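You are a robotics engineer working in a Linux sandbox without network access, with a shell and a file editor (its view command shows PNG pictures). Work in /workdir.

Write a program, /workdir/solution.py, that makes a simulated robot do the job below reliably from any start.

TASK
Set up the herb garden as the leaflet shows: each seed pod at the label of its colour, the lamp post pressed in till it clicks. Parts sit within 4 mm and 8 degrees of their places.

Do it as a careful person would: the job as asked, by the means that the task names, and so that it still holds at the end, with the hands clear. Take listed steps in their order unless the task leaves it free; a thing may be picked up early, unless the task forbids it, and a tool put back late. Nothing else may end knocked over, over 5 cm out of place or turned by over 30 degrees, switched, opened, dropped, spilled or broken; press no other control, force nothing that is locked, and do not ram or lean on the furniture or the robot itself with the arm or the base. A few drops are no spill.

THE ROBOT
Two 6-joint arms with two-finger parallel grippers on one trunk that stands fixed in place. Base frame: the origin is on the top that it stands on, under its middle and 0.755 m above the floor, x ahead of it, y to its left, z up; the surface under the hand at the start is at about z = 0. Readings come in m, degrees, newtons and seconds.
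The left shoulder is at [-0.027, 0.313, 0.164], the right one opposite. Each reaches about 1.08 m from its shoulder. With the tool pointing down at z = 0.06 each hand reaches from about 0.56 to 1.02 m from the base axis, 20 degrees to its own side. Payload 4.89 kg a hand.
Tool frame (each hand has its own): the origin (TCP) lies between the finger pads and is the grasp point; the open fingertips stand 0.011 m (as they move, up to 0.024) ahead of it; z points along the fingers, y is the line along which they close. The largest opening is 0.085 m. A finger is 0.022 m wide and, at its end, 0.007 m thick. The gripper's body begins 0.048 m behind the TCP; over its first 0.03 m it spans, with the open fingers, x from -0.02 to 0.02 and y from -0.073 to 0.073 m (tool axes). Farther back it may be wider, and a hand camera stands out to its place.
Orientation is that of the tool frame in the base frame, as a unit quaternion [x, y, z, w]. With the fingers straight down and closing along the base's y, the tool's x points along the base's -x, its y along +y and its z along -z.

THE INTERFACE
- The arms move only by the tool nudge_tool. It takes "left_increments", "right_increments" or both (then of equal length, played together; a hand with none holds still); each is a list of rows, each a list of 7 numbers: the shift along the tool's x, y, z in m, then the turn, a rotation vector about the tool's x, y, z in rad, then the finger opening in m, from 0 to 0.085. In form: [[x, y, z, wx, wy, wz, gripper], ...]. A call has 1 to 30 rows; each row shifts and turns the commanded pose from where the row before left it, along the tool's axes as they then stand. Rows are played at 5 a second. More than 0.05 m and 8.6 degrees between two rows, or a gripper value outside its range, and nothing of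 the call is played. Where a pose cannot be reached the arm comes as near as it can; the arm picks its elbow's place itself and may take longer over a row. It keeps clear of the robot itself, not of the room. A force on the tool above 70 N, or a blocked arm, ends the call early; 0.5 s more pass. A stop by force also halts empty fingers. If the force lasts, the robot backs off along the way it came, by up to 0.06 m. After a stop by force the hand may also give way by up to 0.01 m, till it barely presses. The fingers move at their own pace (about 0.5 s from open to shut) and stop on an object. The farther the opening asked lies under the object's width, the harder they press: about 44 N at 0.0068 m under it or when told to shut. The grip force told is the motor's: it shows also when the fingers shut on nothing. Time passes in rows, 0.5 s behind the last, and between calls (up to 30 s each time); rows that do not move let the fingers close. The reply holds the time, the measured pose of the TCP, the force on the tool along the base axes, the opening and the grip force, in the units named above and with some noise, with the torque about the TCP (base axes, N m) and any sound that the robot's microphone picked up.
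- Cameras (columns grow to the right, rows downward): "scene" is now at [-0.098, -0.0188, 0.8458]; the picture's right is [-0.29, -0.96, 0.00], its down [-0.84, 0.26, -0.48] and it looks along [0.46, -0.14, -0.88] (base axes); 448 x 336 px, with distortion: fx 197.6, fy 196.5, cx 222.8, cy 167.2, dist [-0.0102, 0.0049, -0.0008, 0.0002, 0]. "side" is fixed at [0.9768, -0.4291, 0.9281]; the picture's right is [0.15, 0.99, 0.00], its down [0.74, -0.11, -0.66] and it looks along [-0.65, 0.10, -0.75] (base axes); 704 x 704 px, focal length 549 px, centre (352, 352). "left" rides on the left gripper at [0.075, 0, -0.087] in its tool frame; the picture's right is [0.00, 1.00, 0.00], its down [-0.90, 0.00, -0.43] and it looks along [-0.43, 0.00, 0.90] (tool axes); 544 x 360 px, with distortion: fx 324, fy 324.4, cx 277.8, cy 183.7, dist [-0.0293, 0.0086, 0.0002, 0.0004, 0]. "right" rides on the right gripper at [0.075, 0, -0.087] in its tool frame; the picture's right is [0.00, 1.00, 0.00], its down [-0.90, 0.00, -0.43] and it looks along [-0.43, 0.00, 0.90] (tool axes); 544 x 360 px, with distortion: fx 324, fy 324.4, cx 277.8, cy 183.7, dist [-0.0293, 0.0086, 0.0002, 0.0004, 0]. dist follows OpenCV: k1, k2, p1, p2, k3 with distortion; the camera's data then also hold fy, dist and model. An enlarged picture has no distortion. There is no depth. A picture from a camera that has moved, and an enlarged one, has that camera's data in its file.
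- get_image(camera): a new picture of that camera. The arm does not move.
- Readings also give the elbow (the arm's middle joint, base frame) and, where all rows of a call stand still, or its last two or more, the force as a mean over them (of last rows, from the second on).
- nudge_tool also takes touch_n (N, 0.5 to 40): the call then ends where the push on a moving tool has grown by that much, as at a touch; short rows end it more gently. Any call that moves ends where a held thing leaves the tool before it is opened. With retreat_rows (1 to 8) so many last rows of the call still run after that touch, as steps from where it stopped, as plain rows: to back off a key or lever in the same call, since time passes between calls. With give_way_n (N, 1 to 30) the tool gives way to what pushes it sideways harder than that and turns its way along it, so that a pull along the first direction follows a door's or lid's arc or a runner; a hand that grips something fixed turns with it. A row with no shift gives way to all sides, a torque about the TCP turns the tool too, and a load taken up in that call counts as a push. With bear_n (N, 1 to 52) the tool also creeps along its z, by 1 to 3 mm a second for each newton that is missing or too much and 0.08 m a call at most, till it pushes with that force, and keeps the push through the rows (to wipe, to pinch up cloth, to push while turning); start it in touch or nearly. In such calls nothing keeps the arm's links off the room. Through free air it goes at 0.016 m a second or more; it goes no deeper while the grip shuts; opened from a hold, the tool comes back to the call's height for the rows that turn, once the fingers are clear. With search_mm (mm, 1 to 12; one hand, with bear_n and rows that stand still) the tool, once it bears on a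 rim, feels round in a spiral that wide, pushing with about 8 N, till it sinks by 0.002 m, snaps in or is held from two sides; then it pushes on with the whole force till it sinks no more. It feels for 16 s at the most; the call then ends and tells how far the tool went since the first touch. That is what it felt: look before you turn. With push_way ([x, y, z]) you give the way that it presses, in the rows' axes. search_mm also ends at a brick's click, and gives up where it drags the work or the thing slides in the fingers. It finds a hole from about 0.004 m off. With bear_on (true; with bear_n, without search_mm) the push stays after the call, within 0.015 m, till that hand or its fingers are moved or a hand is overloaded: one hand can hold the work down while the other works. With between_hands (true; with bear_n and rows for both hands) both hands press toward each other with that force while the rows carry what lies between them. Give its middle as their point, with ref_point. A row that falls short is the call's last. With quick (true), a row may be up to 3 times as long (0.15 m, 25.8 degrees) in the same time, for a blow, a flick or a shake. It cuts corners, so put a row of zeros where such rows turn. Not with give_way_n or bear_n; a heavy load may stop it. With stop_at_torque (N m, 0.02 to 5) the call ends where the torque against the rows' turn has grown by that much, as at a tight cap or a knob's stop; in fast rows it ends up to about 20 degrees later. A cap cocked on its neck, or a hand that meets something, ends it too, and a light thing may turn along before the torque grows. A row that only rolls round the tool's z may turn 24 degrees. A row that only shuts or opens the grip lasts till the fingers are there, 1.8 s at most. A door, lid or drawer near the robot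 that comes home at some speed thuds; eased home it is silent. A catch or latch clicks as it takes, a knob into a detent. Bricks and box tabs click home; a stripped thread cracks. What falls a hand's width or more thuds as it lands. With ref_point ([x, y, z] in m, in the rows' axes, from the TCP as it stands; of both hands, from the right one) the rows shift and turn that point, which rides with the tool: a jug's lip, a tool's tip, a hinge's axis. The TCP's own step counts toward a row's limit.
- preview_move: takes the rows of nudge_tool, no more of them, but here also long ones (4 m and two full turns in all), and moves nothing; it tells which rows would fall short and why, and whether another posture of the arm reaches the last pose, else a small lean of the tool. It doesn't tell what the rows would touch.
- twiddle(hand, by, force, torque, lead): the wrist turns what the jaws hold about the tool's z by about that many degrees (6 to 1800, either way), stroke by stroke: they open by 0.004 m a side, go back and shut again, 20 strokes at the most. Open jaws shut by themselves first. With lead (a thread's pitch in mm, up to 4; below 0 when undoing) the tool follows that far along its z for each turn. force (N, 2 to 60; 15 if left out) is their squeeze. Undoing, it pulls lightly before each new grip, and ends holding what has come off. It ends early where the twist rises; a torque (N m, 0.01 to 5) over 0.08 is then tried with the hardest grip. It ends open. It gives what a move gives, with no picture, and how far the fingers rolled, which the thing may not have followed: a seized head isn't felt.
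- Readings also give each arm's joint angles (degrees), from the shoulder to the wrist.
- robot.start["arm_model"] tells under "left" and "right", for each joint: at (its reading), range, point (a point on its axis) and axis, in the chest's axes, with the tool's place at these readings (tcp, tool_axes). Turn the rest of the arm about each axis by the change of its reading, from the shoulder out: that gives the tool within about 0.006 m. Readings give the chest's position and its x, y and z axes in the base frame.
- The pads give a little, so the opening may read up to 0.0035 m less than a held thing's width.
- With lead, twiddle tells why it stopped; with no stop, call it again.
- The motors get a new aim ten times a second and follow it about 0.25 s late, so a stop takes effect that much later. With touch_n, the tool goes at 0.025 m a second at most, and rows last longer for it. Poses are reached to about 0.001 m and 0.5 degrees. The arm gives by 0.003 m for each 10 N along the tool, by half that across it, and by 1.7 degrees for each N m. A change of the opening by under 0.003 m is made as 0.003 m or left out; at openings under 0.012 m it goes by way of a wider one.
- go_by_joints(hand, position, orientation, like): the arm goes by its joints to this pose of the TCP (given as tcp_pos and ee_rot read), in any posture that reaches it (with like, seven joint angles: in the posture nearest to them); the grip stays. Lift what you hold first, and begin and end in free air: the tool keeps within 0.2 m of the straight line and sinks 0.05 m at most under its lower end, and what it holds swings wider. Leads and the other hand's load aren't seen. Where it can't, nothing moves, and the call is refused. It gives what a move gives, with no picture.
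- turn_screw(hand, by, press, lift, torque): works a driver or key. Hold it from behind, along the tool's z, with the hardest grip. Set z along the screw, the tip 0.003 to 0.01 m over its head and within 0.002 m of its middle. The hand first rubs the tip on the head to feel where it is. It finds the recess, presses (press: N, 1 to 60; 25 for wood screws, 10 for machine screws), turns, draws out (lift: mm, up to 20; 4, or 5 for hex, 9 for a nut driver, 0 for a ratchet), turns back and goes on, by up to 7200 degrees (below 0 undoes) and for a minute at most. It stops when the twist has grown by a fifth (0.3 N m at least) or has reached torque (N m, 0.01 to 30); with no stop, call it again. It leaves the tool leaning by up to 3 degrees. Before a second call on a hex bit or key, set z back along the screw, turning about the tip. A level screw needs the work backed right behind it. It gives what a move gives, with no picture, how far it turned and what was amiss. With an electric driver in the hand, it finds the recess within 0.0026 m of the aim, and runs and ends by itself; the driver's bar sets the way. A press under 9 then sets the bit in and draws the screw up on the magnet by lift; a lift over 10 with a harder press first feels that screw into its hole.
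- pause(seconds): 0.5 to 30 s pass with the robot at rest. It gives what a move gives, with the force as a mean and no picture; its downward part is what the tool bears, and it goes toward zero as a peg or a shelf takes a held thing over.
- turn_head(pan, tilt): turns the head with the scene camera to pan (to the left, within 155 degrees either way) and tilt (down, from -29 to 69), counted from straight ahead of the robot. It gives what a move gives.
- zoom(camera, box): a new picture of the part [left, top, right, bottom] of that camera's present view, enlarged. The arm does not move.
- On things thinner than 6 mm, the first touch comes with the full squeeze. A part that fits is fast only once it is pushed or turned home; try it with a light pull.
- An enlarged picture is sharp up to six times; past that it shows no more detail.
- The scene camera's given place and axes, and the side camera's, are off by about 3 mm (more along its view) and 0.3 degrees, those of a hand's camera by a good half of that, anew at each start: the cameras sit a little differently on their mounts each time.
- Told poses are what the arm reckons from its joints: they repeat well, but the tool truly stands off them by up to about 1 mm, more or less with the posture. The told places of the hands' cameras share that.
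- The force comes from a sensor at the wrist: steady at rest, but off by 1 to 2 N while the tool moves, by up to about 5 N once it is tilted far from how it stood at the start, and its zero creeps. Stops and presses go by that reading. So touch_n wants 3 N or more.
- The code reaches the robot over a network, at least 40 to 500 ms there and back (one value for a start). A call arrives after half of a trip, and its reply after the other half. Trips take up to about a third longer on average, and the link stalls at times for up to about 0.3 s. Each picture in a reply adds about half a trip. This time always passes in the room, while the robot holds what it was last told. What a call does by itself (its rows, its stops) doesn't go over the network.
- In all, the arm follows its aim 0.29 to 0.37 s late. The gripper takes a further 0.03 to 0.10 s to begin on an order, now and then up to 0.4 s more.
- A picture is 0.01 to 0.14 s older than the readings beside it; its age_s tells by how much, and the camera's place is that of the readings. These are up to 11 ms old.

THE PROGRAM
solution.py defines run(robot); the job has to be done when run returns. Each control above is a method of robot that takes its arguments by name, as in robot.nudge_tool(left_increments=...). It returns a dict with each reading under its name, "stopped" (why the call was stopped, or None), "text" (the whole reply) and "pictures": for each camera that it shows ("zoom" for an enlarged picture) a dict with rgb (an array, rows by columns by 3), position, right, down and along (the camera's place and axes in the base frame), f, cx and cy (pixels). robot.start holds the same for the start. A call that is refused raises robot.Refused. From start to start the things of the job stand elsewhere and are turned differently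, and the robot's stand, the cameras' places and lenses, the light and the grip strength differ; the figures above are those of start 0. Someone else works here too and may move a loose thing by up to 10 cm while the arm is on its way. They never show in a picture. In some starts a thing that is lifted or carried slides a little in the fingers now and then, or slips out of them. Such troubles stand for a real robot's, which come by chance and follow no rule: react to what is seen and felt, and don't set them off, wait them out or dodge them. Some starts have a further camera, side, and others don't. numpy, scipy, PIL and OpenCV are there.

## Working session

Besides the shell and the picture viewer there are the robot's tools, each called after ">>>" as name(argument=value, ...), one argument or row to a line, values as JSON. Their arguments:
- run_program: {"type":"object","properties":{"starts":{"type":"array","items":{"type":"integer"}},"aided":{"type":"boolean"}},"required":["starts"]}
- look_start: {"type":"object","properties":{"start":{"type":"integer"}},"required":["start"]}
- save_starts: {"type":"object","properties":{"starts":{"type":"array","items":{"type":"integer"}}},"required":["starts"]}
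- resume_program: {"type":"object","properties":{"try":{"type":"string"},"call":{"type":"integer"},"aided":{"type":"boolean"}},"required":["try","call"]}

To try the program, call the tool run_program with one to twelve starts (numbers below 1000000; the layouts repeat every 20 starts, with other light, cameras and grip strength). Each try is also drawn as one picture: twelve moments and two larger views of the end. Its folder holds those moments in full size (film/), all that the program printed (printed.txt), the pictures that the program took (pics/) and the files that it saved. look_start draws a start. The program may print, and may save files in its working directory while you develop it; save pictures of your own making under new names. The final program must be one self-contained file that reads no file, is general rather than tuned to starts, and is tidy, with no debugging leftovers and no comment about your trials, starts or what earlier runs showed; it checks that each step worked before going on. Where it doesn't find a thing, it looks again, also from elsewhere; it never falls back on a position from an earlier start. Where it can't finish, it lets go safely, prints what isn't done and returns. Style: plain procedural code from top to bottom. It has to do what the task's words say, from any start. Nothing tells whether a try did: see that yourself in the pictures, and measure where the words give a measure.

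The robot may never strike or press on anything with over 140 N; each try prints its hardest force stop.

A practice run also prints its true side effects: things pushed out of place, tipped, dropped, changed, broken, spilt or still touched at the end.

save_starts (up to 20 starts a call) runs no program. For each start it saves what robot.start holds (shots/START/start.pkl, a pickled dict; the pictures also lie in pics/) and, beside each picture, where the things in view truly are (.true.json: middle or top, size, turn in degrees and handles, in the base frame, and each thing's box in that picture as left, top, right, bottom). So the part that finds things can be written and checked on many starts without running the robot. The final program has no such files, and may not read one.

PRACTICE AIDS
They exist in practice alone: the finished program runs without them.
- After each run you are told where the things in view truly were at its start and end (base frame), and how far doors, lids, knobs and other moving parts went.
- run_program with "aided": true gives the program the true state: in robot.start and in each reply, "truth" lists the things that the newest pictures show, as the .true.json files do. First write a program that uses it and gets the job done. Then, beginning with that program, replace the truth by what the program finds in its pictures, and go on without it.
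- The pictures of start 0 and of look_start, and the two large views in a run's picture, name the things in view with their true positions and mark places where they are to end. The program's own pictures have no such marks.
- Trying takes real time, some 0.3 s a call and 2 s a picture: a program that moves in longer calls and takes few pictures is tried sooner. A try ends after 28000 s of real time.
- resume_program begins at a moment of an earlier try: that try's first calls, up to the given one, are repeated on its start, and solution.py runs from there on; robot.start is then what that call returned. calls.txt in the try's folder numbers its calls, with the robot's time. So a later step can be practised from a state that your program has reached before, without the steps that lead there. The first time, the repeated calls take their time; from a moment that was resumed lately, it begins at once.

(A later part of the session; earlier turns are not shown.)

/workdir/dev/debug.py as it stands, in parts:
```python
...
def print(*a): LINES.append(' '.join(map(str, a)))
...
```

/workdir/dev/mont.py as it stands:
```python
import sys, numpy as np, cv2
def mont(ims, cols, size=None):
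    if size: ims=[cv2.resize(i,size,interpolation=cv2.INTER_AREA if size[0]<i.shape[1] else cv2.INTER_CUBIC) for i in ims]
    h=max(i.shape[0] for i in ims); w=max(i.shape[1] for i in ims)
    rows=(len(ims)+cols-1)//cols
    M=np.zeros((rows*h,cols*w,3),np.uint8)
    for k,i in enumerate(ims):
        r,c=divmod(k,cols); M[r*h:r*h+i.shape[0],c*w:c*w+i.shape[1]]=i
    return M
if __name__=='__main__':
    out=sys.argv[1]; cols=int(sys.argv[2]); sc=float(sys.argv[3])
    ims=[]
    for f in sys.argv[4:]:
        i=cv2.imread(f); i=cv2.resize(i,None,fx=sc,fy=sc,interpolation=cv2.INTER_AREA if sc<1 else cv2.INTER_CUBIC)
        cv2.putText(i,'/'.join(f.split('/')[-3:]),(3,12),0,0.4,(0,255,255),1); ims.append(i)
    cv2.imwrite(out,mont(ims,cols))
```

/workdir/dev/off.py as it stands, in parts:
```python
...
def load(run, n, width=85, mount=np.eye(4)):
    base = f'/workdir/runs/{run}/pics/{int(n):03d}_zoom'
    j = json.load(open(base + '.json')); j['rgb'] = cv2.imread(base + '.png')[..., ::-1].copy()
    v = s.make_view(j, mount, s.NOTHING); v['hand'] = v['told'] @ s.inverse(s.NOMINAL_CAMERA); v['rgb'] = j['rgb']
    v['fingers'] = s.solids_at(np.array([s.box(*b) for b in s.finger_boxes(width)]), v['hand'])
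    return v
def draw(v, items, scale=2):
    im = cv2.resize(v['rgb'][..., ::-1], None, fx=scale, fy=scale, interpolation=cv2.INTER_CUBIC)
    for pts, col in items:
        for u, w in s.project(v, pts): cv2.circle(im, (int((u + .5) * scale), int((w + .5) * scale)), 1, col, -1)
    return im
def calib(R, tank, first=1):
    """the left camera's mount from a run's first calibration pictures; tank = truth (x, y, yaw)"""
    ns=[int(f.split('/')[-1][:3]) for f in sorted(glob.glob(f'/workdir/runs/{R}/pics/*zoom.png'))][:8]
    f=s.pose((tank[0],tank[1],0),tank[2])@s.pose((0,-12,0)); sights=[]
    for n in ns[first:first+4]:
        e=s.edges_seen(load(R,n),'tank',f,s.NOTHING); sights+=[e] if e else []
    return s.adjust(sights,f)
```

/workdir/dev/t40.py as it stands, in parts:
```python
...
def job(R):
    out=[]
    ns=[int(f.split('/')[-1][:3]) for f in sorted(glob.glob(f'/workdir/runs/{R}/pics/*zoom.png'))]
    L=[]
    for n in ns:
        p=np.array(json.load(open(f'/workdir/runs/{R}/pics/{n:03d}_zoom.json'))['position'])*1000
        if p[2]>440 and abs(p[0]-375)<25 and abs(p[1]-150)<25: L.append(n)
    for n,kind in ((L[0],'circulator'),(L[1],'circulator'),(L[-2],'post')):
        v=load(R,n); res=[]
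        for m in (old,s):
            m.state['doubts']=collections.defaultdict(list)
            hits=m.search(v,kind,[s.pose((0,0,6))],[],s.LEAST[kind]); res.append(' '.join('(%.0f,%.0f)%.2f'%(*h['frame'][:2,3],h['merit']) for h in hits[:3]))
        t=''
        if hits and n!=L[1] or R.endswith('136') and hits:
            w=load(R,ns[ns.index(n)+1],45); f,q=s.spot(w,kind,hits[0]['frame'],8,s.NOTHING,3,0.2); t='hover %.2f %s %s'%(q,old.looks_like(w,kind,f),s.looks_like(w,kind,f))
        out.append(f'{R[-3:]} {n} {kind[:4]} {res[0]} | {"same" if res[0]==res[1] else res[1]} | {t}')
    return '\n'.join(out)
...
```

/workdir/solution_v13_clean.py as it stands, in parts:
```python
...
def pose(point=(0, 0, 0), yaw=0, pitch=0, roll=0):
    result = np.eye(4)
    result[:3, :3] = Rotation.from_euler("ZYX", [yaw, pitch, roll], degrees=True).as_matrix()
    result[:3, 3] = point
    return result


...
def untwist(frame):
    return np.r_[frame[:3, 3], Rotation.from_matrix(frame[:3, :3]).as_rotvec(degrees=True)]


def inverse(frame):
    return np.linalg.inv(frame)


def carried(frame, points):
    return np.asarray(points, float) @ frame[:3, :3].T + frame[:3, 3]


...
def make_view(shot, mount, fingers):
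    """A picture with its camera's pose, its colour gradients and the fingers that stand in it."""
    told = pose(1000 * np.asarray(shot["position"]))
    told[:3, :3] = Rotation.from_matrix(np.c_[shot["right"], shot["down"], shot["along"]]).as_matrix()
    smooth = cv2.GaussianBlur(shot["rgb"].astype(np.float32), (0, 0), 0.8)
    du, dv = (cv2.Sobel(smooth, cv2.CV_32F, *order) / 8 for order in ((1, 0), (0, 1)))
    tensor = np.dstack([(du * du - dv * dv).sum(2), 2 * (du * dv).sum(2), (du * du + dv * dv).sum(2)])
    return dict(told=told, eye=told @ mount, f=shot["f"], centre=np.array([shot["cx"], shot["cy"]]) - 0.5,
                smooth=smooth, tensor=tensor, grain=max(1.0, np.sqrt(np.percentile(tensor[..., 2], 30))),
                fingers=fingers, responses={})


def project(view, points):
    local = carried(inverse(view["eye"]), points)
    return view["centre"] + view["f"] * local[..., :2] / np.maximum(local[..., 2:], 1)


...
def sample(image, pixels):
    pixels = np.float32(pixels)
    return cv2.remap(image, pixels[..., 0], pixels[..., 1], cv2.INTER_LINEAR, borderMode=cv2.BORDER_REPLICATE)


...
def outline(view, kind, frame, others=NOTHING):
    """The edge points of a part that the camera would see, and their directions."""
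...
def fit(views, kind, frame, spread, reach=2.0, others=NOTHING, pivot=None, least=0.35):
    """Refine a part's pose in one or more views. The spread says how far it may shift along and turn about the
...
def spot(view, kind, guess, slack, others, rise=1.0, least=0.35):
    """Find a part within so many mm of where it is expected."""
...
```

View /workdir/tmp/m.png

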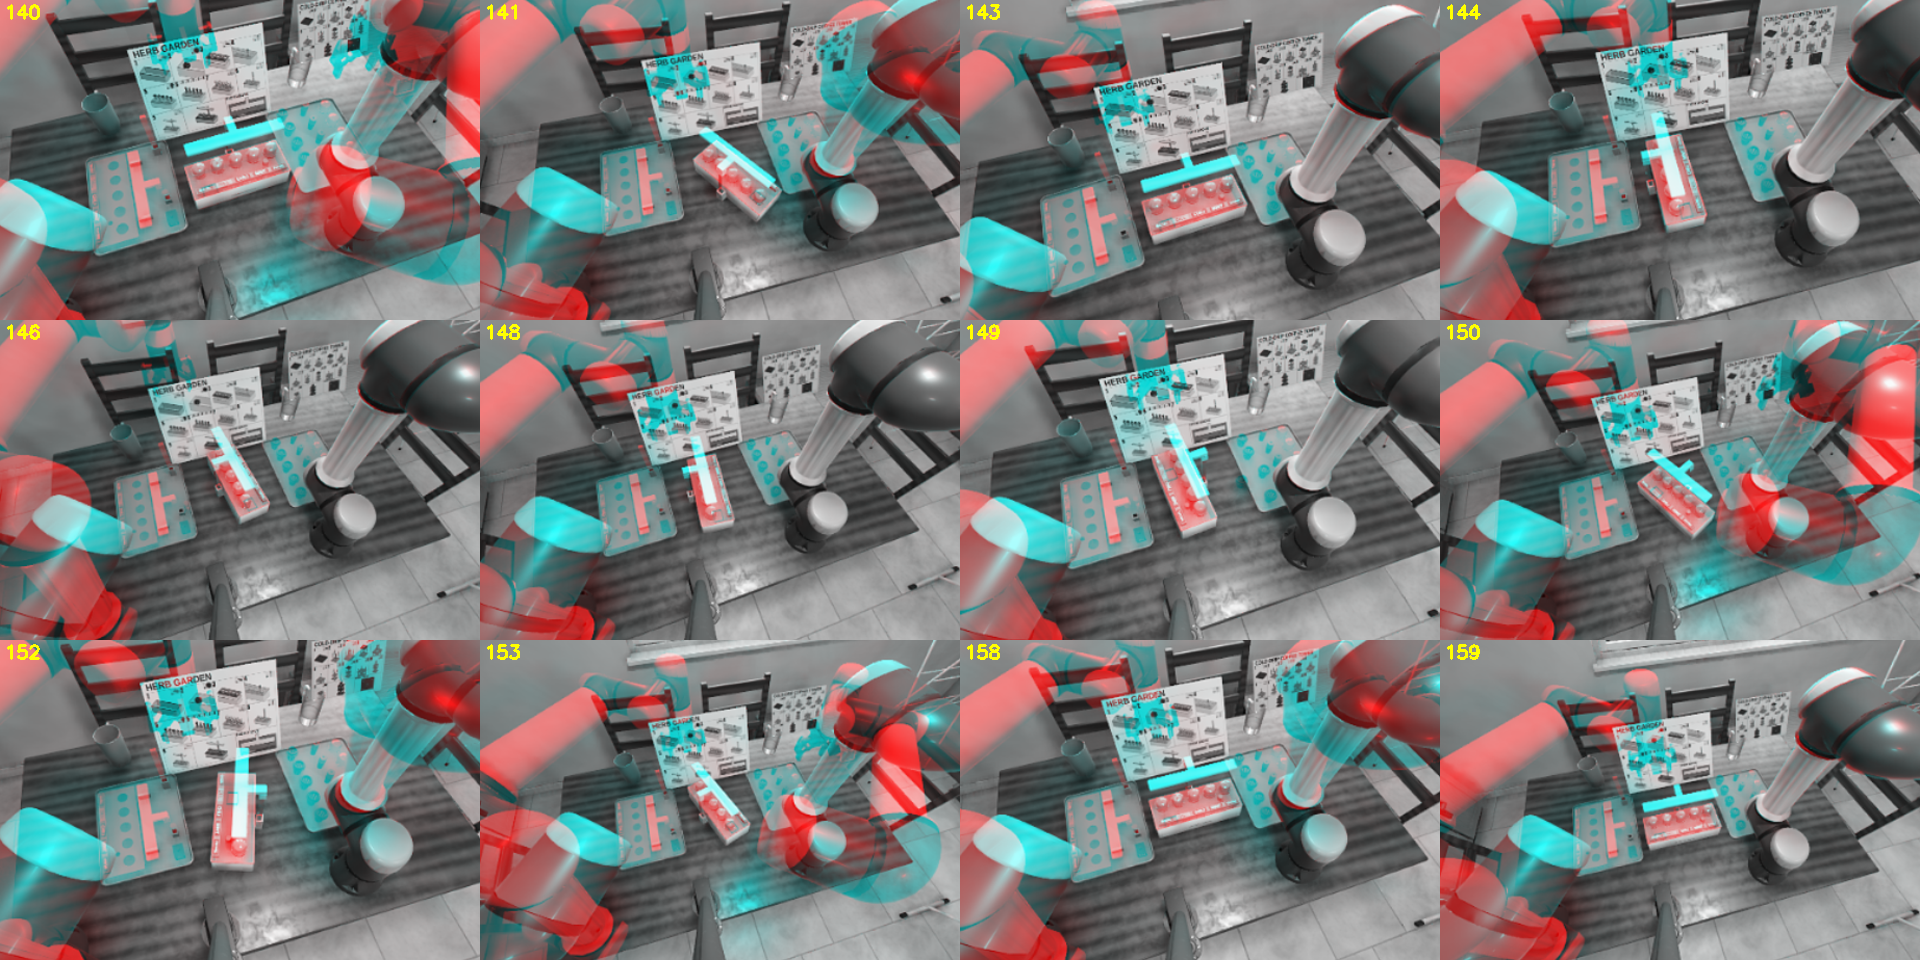

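```bash
cd /workdir/dev; cat > t46.py <<'EOF'
from off import *
T={140:(335,-156,-89),141:(287,-160,33),143:(330,-142,-88),144:(326,-84,0),146:(361,-148,8),148:(327,-118,-5),149:(354,-117,-175),150:(305,-148,-153),152:(295,-129,162),153:(354,-127,19),158:(350,-150,-90),159:(310,-130,-90)}
tiles=[]
for st,(x,y,yaw) in T.items():
    R=f'037_start{st}'; tank=s.pose((x,y,0),yaw)@s.pose((0,-12,0))
    ns=sorted(int(f.split('/')[-1].split('_')[0]) for f in glob.glob(f'/workdir/runs/{R}/pics/*zoom.png'))
    tops=[]
    for n in ns:
        j=json.load(open(f'/workdir/runs/{R}/pics/{n:03d}_zoom.json')); p=np.array(j['position'])*1000
        if abs(p[2]-450)<25 and np.linalg.norm(p[:2]-tank[:2,3])<110: tops.append(n)
    n=tops[-7]
    v=load(R,n)
    xs,ys=np.meshgrid(np.arange(-160,160,0.5),np.arange(70,-70,-0.5))
    pts=s.carried(tank,np.dstack([xs,ys,0*xs+100]).reshape(-1,3))
    im=s.sample(v['rgb'],s.project(v,pts).reshape(*xs.shape,2))[...,::-1].copy()
    cv2.putText(im,f'{st} #{n} of {len(tops)}',(4,18),0,0.6,(0,255,255),2); tiles.append(im)
cv2.imwrite('/workdir/tmp/m.png',np.vstack([np.hstack(tiles[i:i+3]) for i in range(0,12,3)]))
EOF
python t46.py
```

```text
(no output)
```

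View /workdir/tmp/m.png

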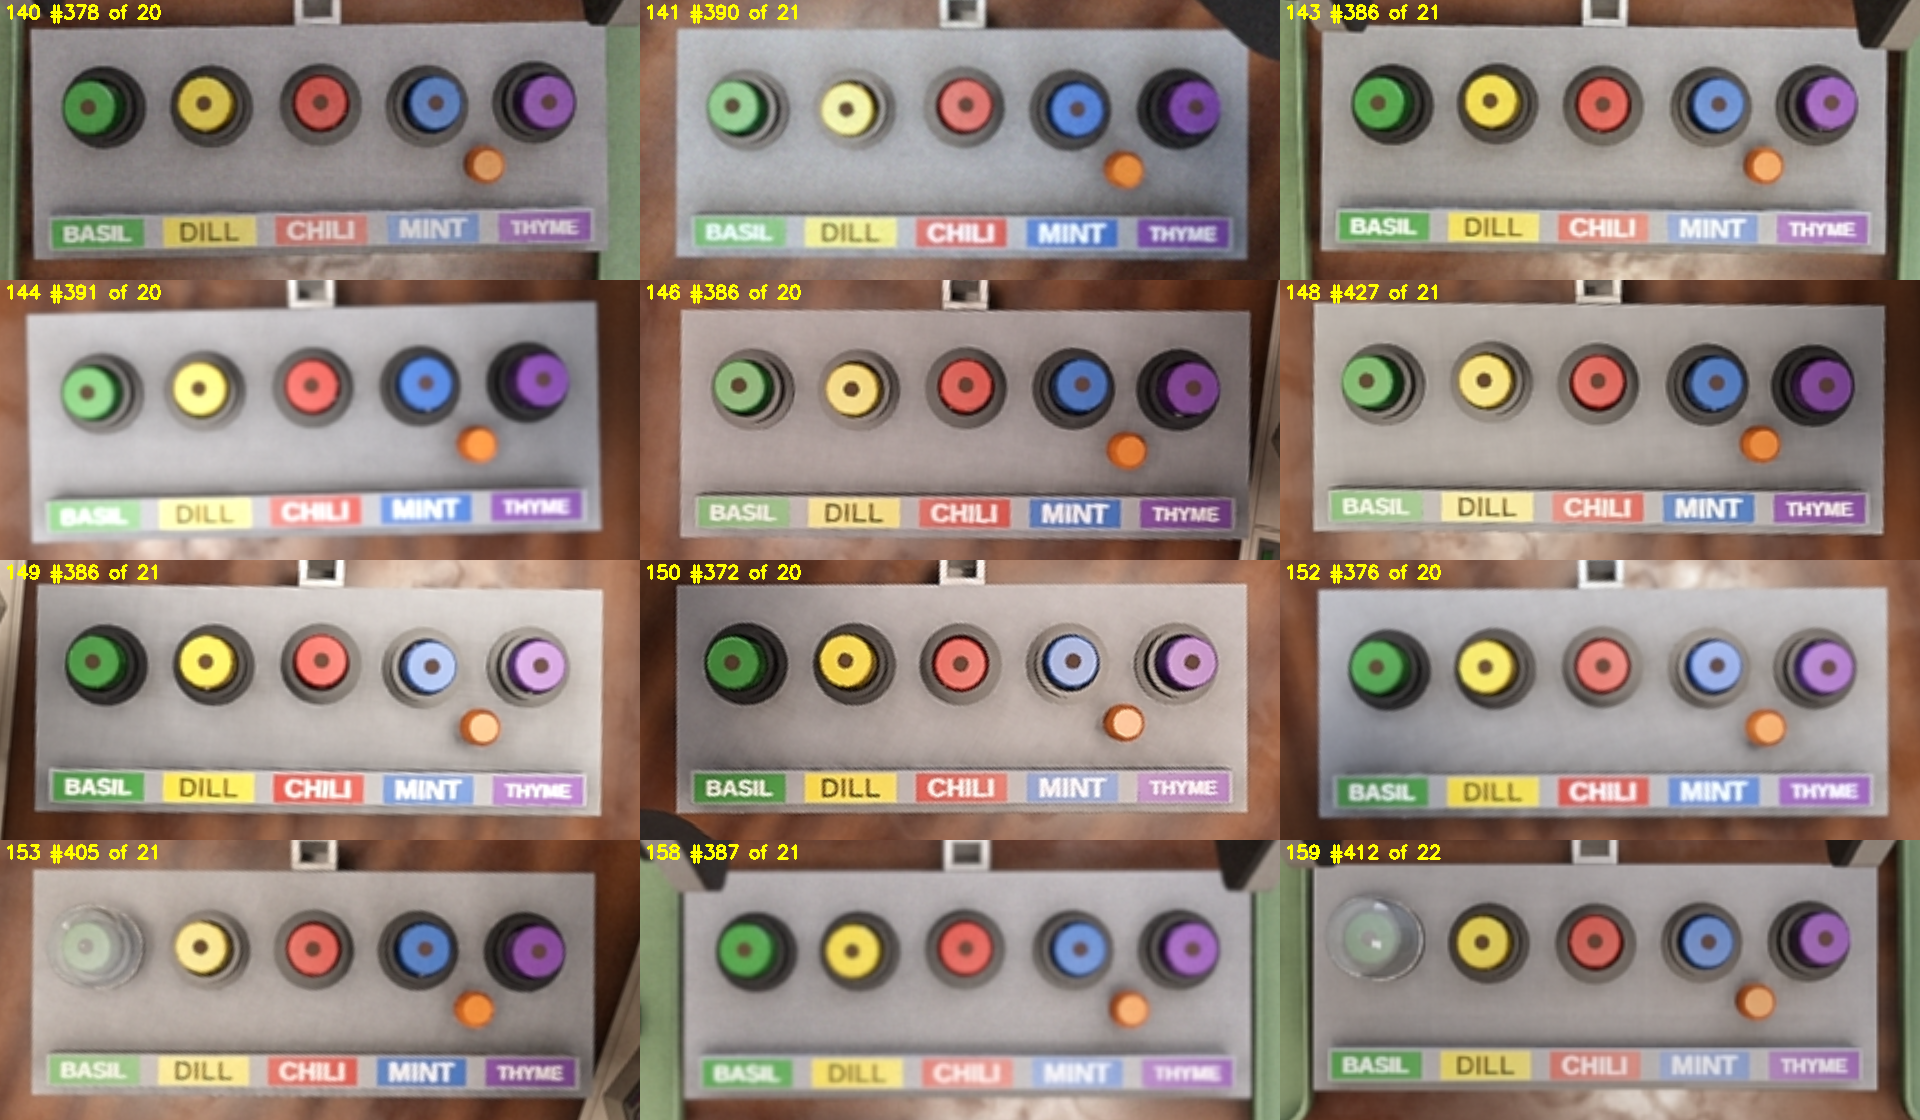

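```bash
cd /workdir/dev; cat > t47.py <<'EOF'
from off import *
T0={140:(334,-156,-88),141:(287,-160,33),143:(330,-142,-88),144:(327,-86,1),146:(362,-150,8),148:(327,-118,-5),149:(354,-117,-175),150:(305,-148,-153),152:(295,-129,162),153:(354,-127,19),158:(350,-150,-90),159:(310,-130,-90)}
T={140:(335,-156,-89),141:(287,-160,33),143:(330,-142,-88),144:(326,-84,0),146:(361,-148,8),148:(327,-118,-5),149:(354,-117,-175),150:(305,-148,-153),152:(295,-129,162),153:(354,-127,19),158:(350,-150,-90),159:(310,-130,-90)}
# truth at the end: circulator (x,y,yaw), deck, gauge, baskets, domes, green, yellow
E={140:[(309,-62,-90),(322,-157,-89),(311,-241),[(343,-268),(341,-212),(341,-157),(340,-100),(339,-45),(343,-268),(341,-212),(341,-157),(340,-100),(339,-44),(338,-44),(340,-100)]],
141:[(221,-232,-148),(294,-171,33),(372,-136),[(380,-94),(380,-93),(332,-125),(333,-125),(285,-154),(237,-186),(238,-186),(190,-217),(189,-216),(238,-187)]],
143:[(303,-48,-89),(318,-143,-88),(307,-226),[(340,-255),(337,-199),(337,-198),(336,-142),(334,-86),(335,-86),(332,-30),(333,-30)]],
144:[(231,-110,0),(326,-97,0),(410,-109),[(439,-77),(439,-78),(382,-79),(326,-78),(382,-78),(269,-79),(270,-79),(216,-80)]],
146:[(271,-185,9),(363,-161,8),(448,-163),[(471,-128),(417,-135),(417,-134),(361,-142),(362,-142),(306,-151),(250,-158),(251,-159),(251,-157),(306,-152)]],
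148:[(231,-134,-6),(326,-131,-5),(408,-152),[(439,-124),(385,-119),(440,-124),(328,-113),(272,-107),(273,-107),(216,-104),(215,-103),(272,-108)]],
149:[(448,-85,5),(354,-105,-175),(269,-99),[(246,-133),(301,-128),(355,-124),(301,-127),(411,-118),(412,-118),(468,-113),(467,-114),(412,-119)]],
150:[(379,-83,28),(300,-137,-153),(220,-164),[(208,-204),(259,-178),(309,-153),(309,-152),(358,-128),(359,-128),(409,-102),(408,-102)]],
152:[(393,-136,-18),(298,-118,162),(222,-79),[(187,-100),(187,-101),(240,-118),(239,-118),(293,-135),(347,-152),(348,-152),(400,-169),(399,-169)]],
153:[(272,-181,-161),(359,-139,19),(443,-124),[(460,-86),(459,-86),(406,-104),(353,-122),(353,-121),(301,-140),(247,-158),(248,-157),(246,-158),(300,-140)]],
158:[(327,-55,-90),(338,-150,-90),(326,-234),[(357,-262),(357,-207),(357,-150),(357,-149),(356,-94),(355,-39),(356,-40),(355,-40),(355,-94)]],
159:[(286,-35,-90),(297,-130,-90),(284,-214),[(316,-243),(315,-187),(316,-187),(315,-130),(317,-18),(315,-74),(315,-131),(317,-19)]]}
tiles=[]
for st,(x,y,yaw) in T.items():
    R=f'037_start{st}'; tank=s.pose((x,y,0),yaw)@s.pose((0,-12,0)); loc=lambda p: s.carried(s.inverse(tank),(*p[:2],0))[:2]
    c,d,g,rest=E[st]
    worst=max(min(np.linalg.norm(loc(p)-h) for h in s.HOLES) for p in rest)
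    ns=sorted(int(f.split('/')[-1].split('_')[0]) for f in glob.glob(f'/workdir/runs/{R}/pics/*zoom.png'))
    try: mount,_,miss=calib(R,T0[st])
    except Exception as e: mount,miss=np.eye(4),9
    v=load(R,ns[-1],85,mount); goal=tank@s.pose((0,74,188))
    fr,q=s.spot(v,'lamp',goal,6,s.NOTHING,3,0.2); fr,q=s.fit([v],'lamp',fr,(5,5,5,3,3,3),1.5)
    print(st,'circ %.1f/%d deck %.1f/%d gauge %.1f holes<=%.1f'%(np.linalg.norm(loc(c)-s.PEN),(c[2]-yaw+90)%180-90,np.linalg.norm(loc(d)),d[2]-yaw,np.linalg.norm(loc(g)-s.GAUGE_HOLE),worst),'| lamp',s.untwist(s.inverse(goal)@fr),'q %.2f cal %.2f'%(q,miss))
    im=draw(v,[(s.outline(v,'lamp',goal)[0],(0,0,255))],1); im=cv2.resize(im,(480,318)); cv2.putText(im,str(st),(4,18),0,0.6,(0,255,255),2); tiles.append(im)
cv2.imwrite('/workdir/tmp/m.png',np.vstack([np.hstack(tiles[i:i+4]) for i in range(0,12,4)]))
EOF
python t47.py
cat > t48.py <<'EOF'
from off import *
T={140:(335,-156),141:(287,-160),143:(330,-142),144:(326,-84),146:(361,-148),148:(327,-118),149:(354,-117),150:(305,-148),152:(295,-129),153:(354,-127),158:(350,-150),159:(310,-130)}
for st,(x,y) in T.items():
    R=f'037_start{st}'
    ns=sorted(int(f.split('/')[-1].split('_')[0]) for f in glob.glob(f'/workdir/runs/{R}/pics/*zoom.png'))
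    out=[]
    for n in ns:
        j=json.load(open(f'/workdir/runs/{R}/pics/{n:03d}_zoom.json')); p=np.array(j['position'])*1000
        if abs(p[2]-450)<25 and np.linalg.norm(p[:2]-(x,y))<110: out.append([n,0])
        if out: out[-1][1]+=1
    print(st,' '.join(f'{n}:{k}' for n,k in out))
EOF
python t48.py
```

```text
140 circ 0.7/-1 deck 1.3/0 gauge 0.6 holes<=1.1 | lamp [-0.1  0.4  0.4  2.4  0.   0.4] q 0.88 cal 0.20
141 circ 0.6/-1 deck 1.0/0 gauge 1.0 holes<=2.5 | lamp [ 0.8  0.6  0.8  2.5  0.  -0.3] q 0.93 cal 0.19
143 circ 0.3/-1 deck 0.6/0 gauge 1.1 holes<=1.4 | lamp [ 1.7  0.5  0.1  2.  -0.1 -0.4] q 0.89 cal 0.28
144 circ 2.0/0 deck 1.0/0 gauge 0.2 holes<=2.7 | lamp [-0.   0.4  0.4  2.2  0.2  0.5] q 0.91 cal 0.19
146 circ 0.7/1 deck 1.2/0 gauge 1.8 holes<=2.3 | lamp [ 0.7  0.6  1.2  2.7 -0.  -0.2] q 0.89 cal 0.19
148 circ 0.8/-1 deck 1.0/0 gauge 1.6 holes<=2.6 | lamp [ 0.3 -1.   0.1  2.  -0.  -0.4] q 0.89 cal 0.22
149 circ 1.5/0 deck 1.0/0 gauge 0.9 holes<=3.1 | lamp [ 0.4  1.   0.9  2.8  0.1 -0.6] q 0.98 cal 0.18
150 circ 0.5/1 deck 0.5/0 gauge 1.3 holes<=1.8 | lamp [ 0.6 -0.9  1.2  2.8  0.1  0.7] q 0.99 cal 0.21
152 circ 0.5/0 deck 0.8/0 gauge 0.9 holes<=1.5 | lamp [-1.1 -0.6  0.4  2.2  0.   0.3] q 0.96 cal 0.19
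153 circ 0.4/0 deck 1.3/0 gauge 1.5 holes<=2.2 | lamp [ 1.2  0.7  0.8  2.7  0.1 -0.3] q 0.86 cal 0.19
158 circ 1.0/0 deck 0.0/0 gauge 1.2 holes<=2.2 | lamp [ 0.3  0.4  0.7  2.2 -0.1  0.1] q 0.93 cal 0.20
159 circ 0.0/0 deck 1.0/0 gauge 0.8 holes<=1.6 | lamp [-0.   0.3  0.5  2.3 -0.1 -0.1] q 0.85 cal 0.23
140 26:6 57:5 87:10 133:5 158:5 182:5 207:5 230:6 257:5 282:5 307:5 331:5 354:5 378:6 404:6 430:6 456:6 482:6 510:12 550:6
141 26:6 56:5 86:10 131:5 157:5 182:5 206:3 216:5 240:6 268:5 293:5 317:5 342:5 366:5 390:6 416:6 442:6 469:6 495:6 523:12 563:6
143 24:6 56:5 85:10 131:3 141:5 166:5 191:5 215:5 239:6 266:5 291:5 315:5 340:5 363:5 386:6 412:6 438:6 465:6 491:6 517:12 557:6
144 23:6 55:6 92:10 138:5 164:5 190:5 215:5 240:6 268:5 293:5 317:5 342:5 366:5 391:6 417:6 443:6 469:6 495:6 524:12 567:8
146 29:6 60:5 91:10 136:5 162:5 186:5 210:5 235:6 263:5 288:5 313:5 337:5 362:5 386:6 412:6 438:6 464:6 490:6 519:12 559:6
148 23:6 54:9 109:5 138:10 180:5 206:5 230:5 255:5 279:6 306:5 331:5 355:5 379:5 403:5 427:6 453:6 479:6 505:6 531:6 559:12 602:6
149 23:6 54:5 83:10 128:3 138:5 163:5 188:5 213:5 237:6 264:5 289:5 313:5 338:5 362:5 386:6 413:6 439:6 465:6 491:6 519:12 563:6
150 23:6 53:5 82:10 127:5 152:5 176:5 200:5 224:6 251:5 276:5 301:5 325:5 348:5 372:6 398:6 424:6 450:6 476:6 504:12 548:6
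152 23:6 54:5 85:10 129:5 154:5 178:5 203:5 227:6 254:5 278:5 303:5 327:5 352:5 376:6 402:6 428:6 454:6 481:6 509:12 549:6
153 23:6 53:5 83:10 129:5 155:5 179:5 203:5 228:6 256:5 281:5 306:5 330:5 355:5 379:6 405:6 431:6 457:6 483:3 493:6 521:12 563:6
158 25:3 36:6 66:5 95:11 144:5 168:5 192:5 216:5 240:6 267:5 292:5 316:5 340:5 364:5 387:6 413:6 439:6 465:6 490:6 516:12 557:8
159 23:4 40:6 70:5 98:10 142:5 166:5 190:5 214:5 238:6 266:5 291:5 315:5 339:5 363:5 386:6 412:6 438:6 464:2 470:6 497:6 525:12 566:6
```

View /workdir/tmp/m.png

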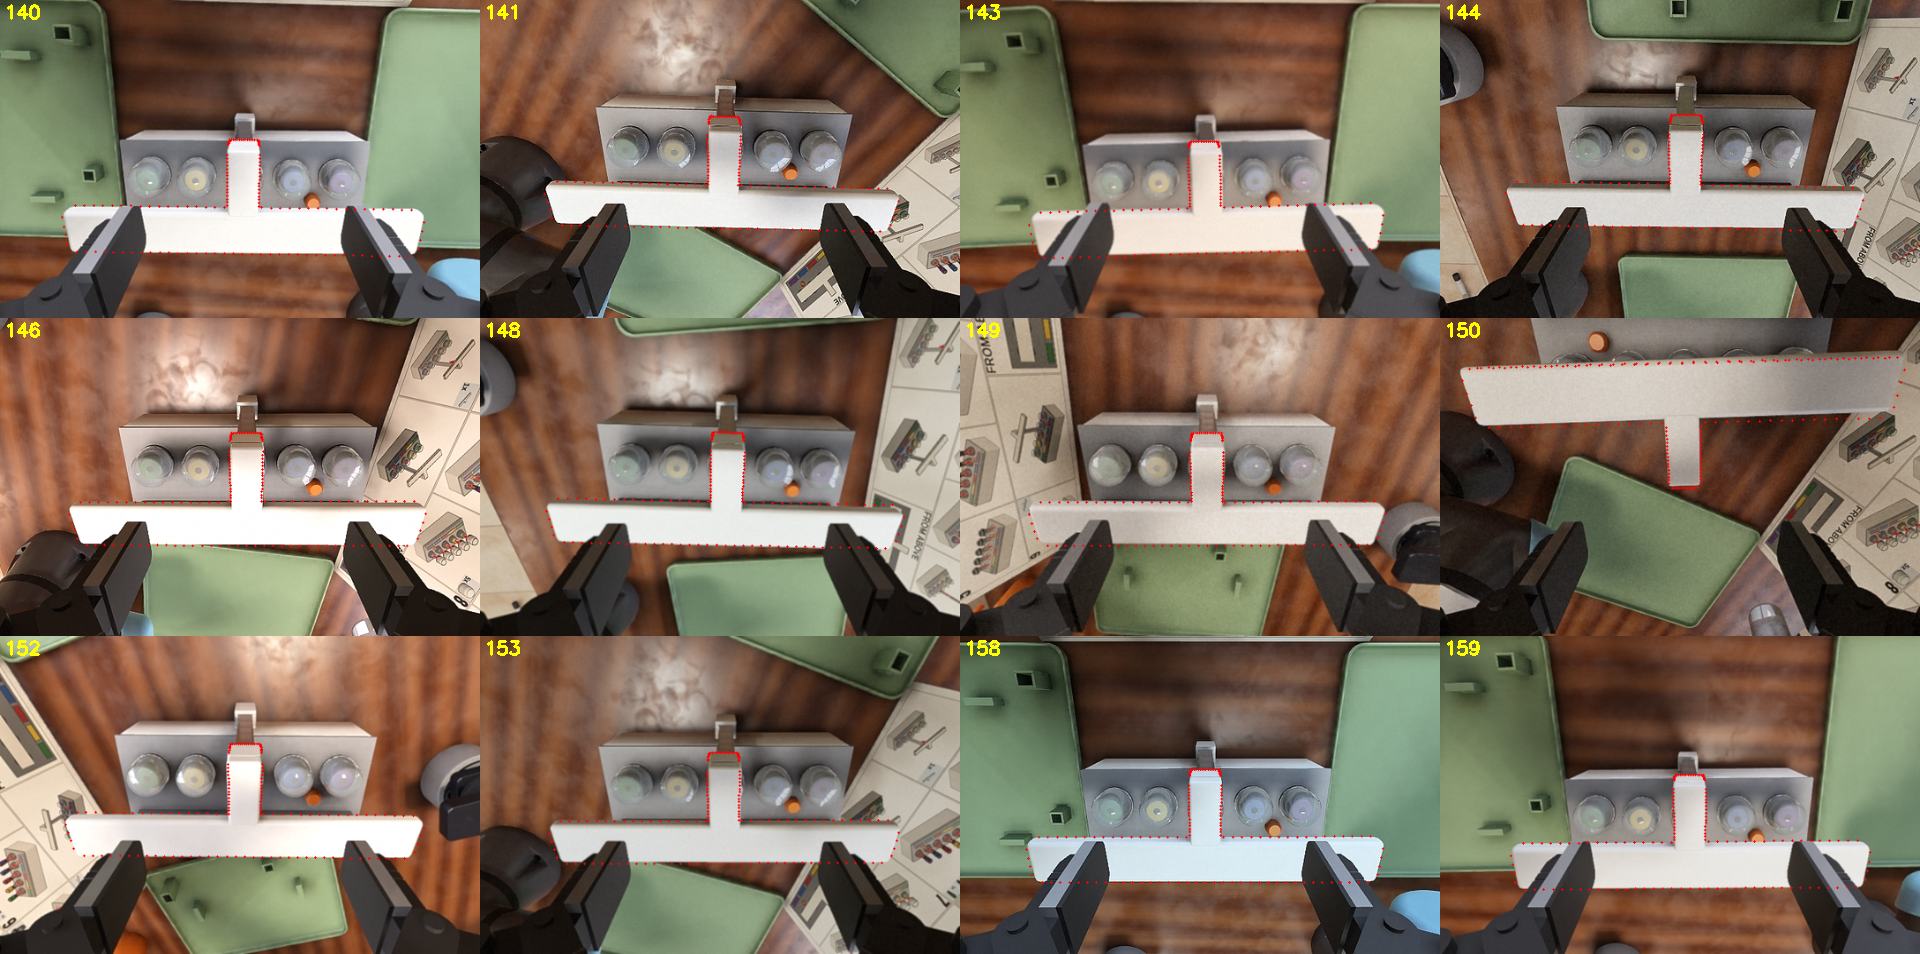

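```bash
cd /workdir; pick(){ for f in $(ls runs/037_start$1/pics/*zoom.png); do n=$(basename $f | cut -d_ -f1); if [ $((10#$n)) -ge $2 ] && [ $((10#$n)) -le $3 ]; then echo $f; fi; done; }
python dev/mont.py tmp/m.png 5 0.4 $(pick 148 54 137); python -c "
from PIL import Image; print(Image.open('tmp/m.png').size)"
sed -n 50,112p runs/037_start148/calls.txt | tr '\n' ';' | cut -c1-2000
python dev/mont.py tmp/m2.png 5 0.4 $(pick 141 206 226|head -5) $(pick 143 131 150|head -5) $(pick 149 128 148|head -5) $(pick 153 483 503|head -5) $(pick 158 25 46|head -5) $(pick 159 23 46|head -5) $(pick 159 464 485|head -5);  python -c "
from PIL import Image; print(Image.open('tmp/m2.png').size)"
```

```text
(1090, 429)
50 93.1 s nudge_tool;51 95.5 s nudge_tool;52 97.1 s nudge_tool;53 104.1 s nudge_tool;54 106.9 s nudge_tool;55 107.1 s zoom;56 110.7 s nudge_tool;57 112.3 s nudge_tool;58 113.8 s nudge_tool;59 115.8 s nudge_tool;60 116.0 s zoom;61 119.6 s nudge_tool;62 121.2 s nudge_tool;63 123.2 s nudge_tool;64 125.4 s nudge_tool;65 125.6 s zoom;66 129.2 s nudge_tool;67 130.8 s nudge_tool;68 132.7 s nudge_tool;69 134.7 s nudge_tool;70 134.9 s zoom;71 138.6 s nudge_tool;72 140.2 s nudge_tool;73 142.2 s nudge_tool;74 144.2 s nudge_tool;75 144.4 s zoom;76 147.8 s nudge_tool;77 149.4 s nudge_tool;78 151.2 s nudge_tool;79 158.1 s nudge_tool;80 160.3 s nudge_tool;81 160.5 s zoom;82 164.9 s nudge_tool;83 167.6 s nudge_tool;84 169.2 s nudge_tool;85 170.8 s nudge_tool;86 171.0 s preview_move;87 175.8 s nudge_tool;88 175.9 s zoom;89 176.3 s preview_move;90 179.1 s nudge_tool;91 179.3 s zoom;92 187.1 s preview_move;93 191.9 s nudge_tool;94 192.1 s zoom;95 194.1 s nudge_tool;96 196.3 s nudge_tool;97 197.9 s nudge_tool;98 204.9 s nudge_tool;99 208.8 s nudge_tool;100 209.0 s zoom;101 212.7 s nudge_tool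;102 214.3 s nudge_tool;103 216.1 s nudge_tool;104 217.9 s nudge_tool;105 219.5 s nudge_tool;106 221.1 s nudge_tool;107 222.3 s nudge_tool;108 222.6 s zoom;109 222.9 s preview_move;110 229.7 s nudge_tool;111 232.5 s nudge_tool;112 232.7 s zoom;
(1090, 1001)
```

View /workdir/tmp/m.png

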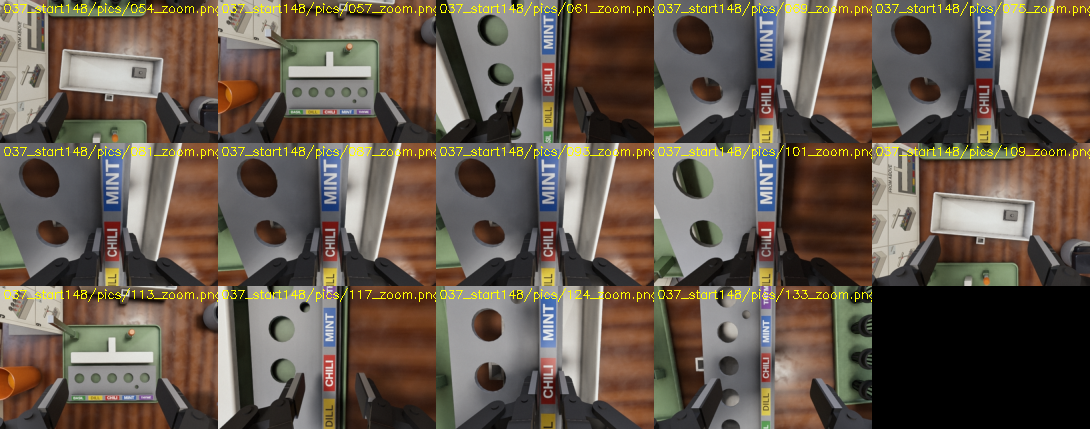

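View /workdir/tmp/m2.png

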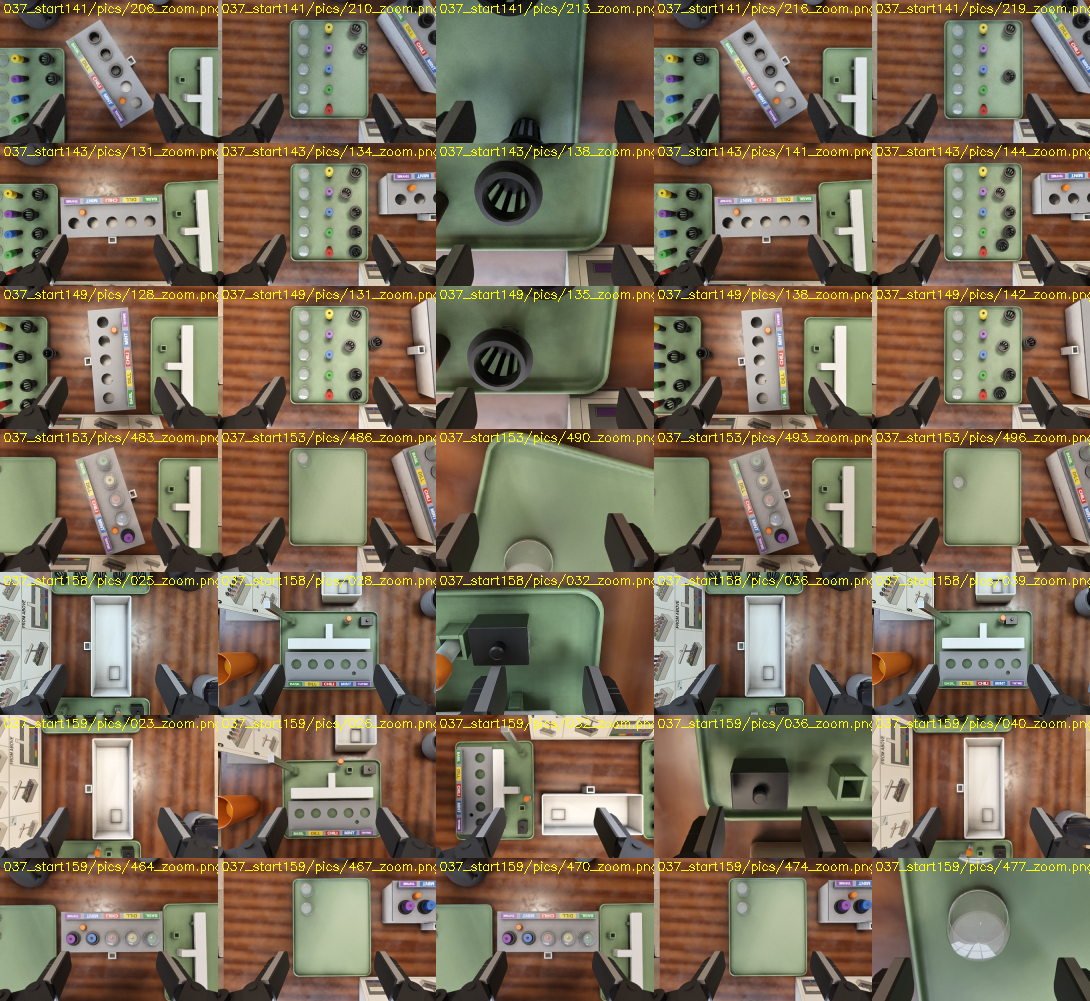

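```bash
cd /workdir; cmp solution.py solution_v13_clean.py
```

```text
(no output)
```

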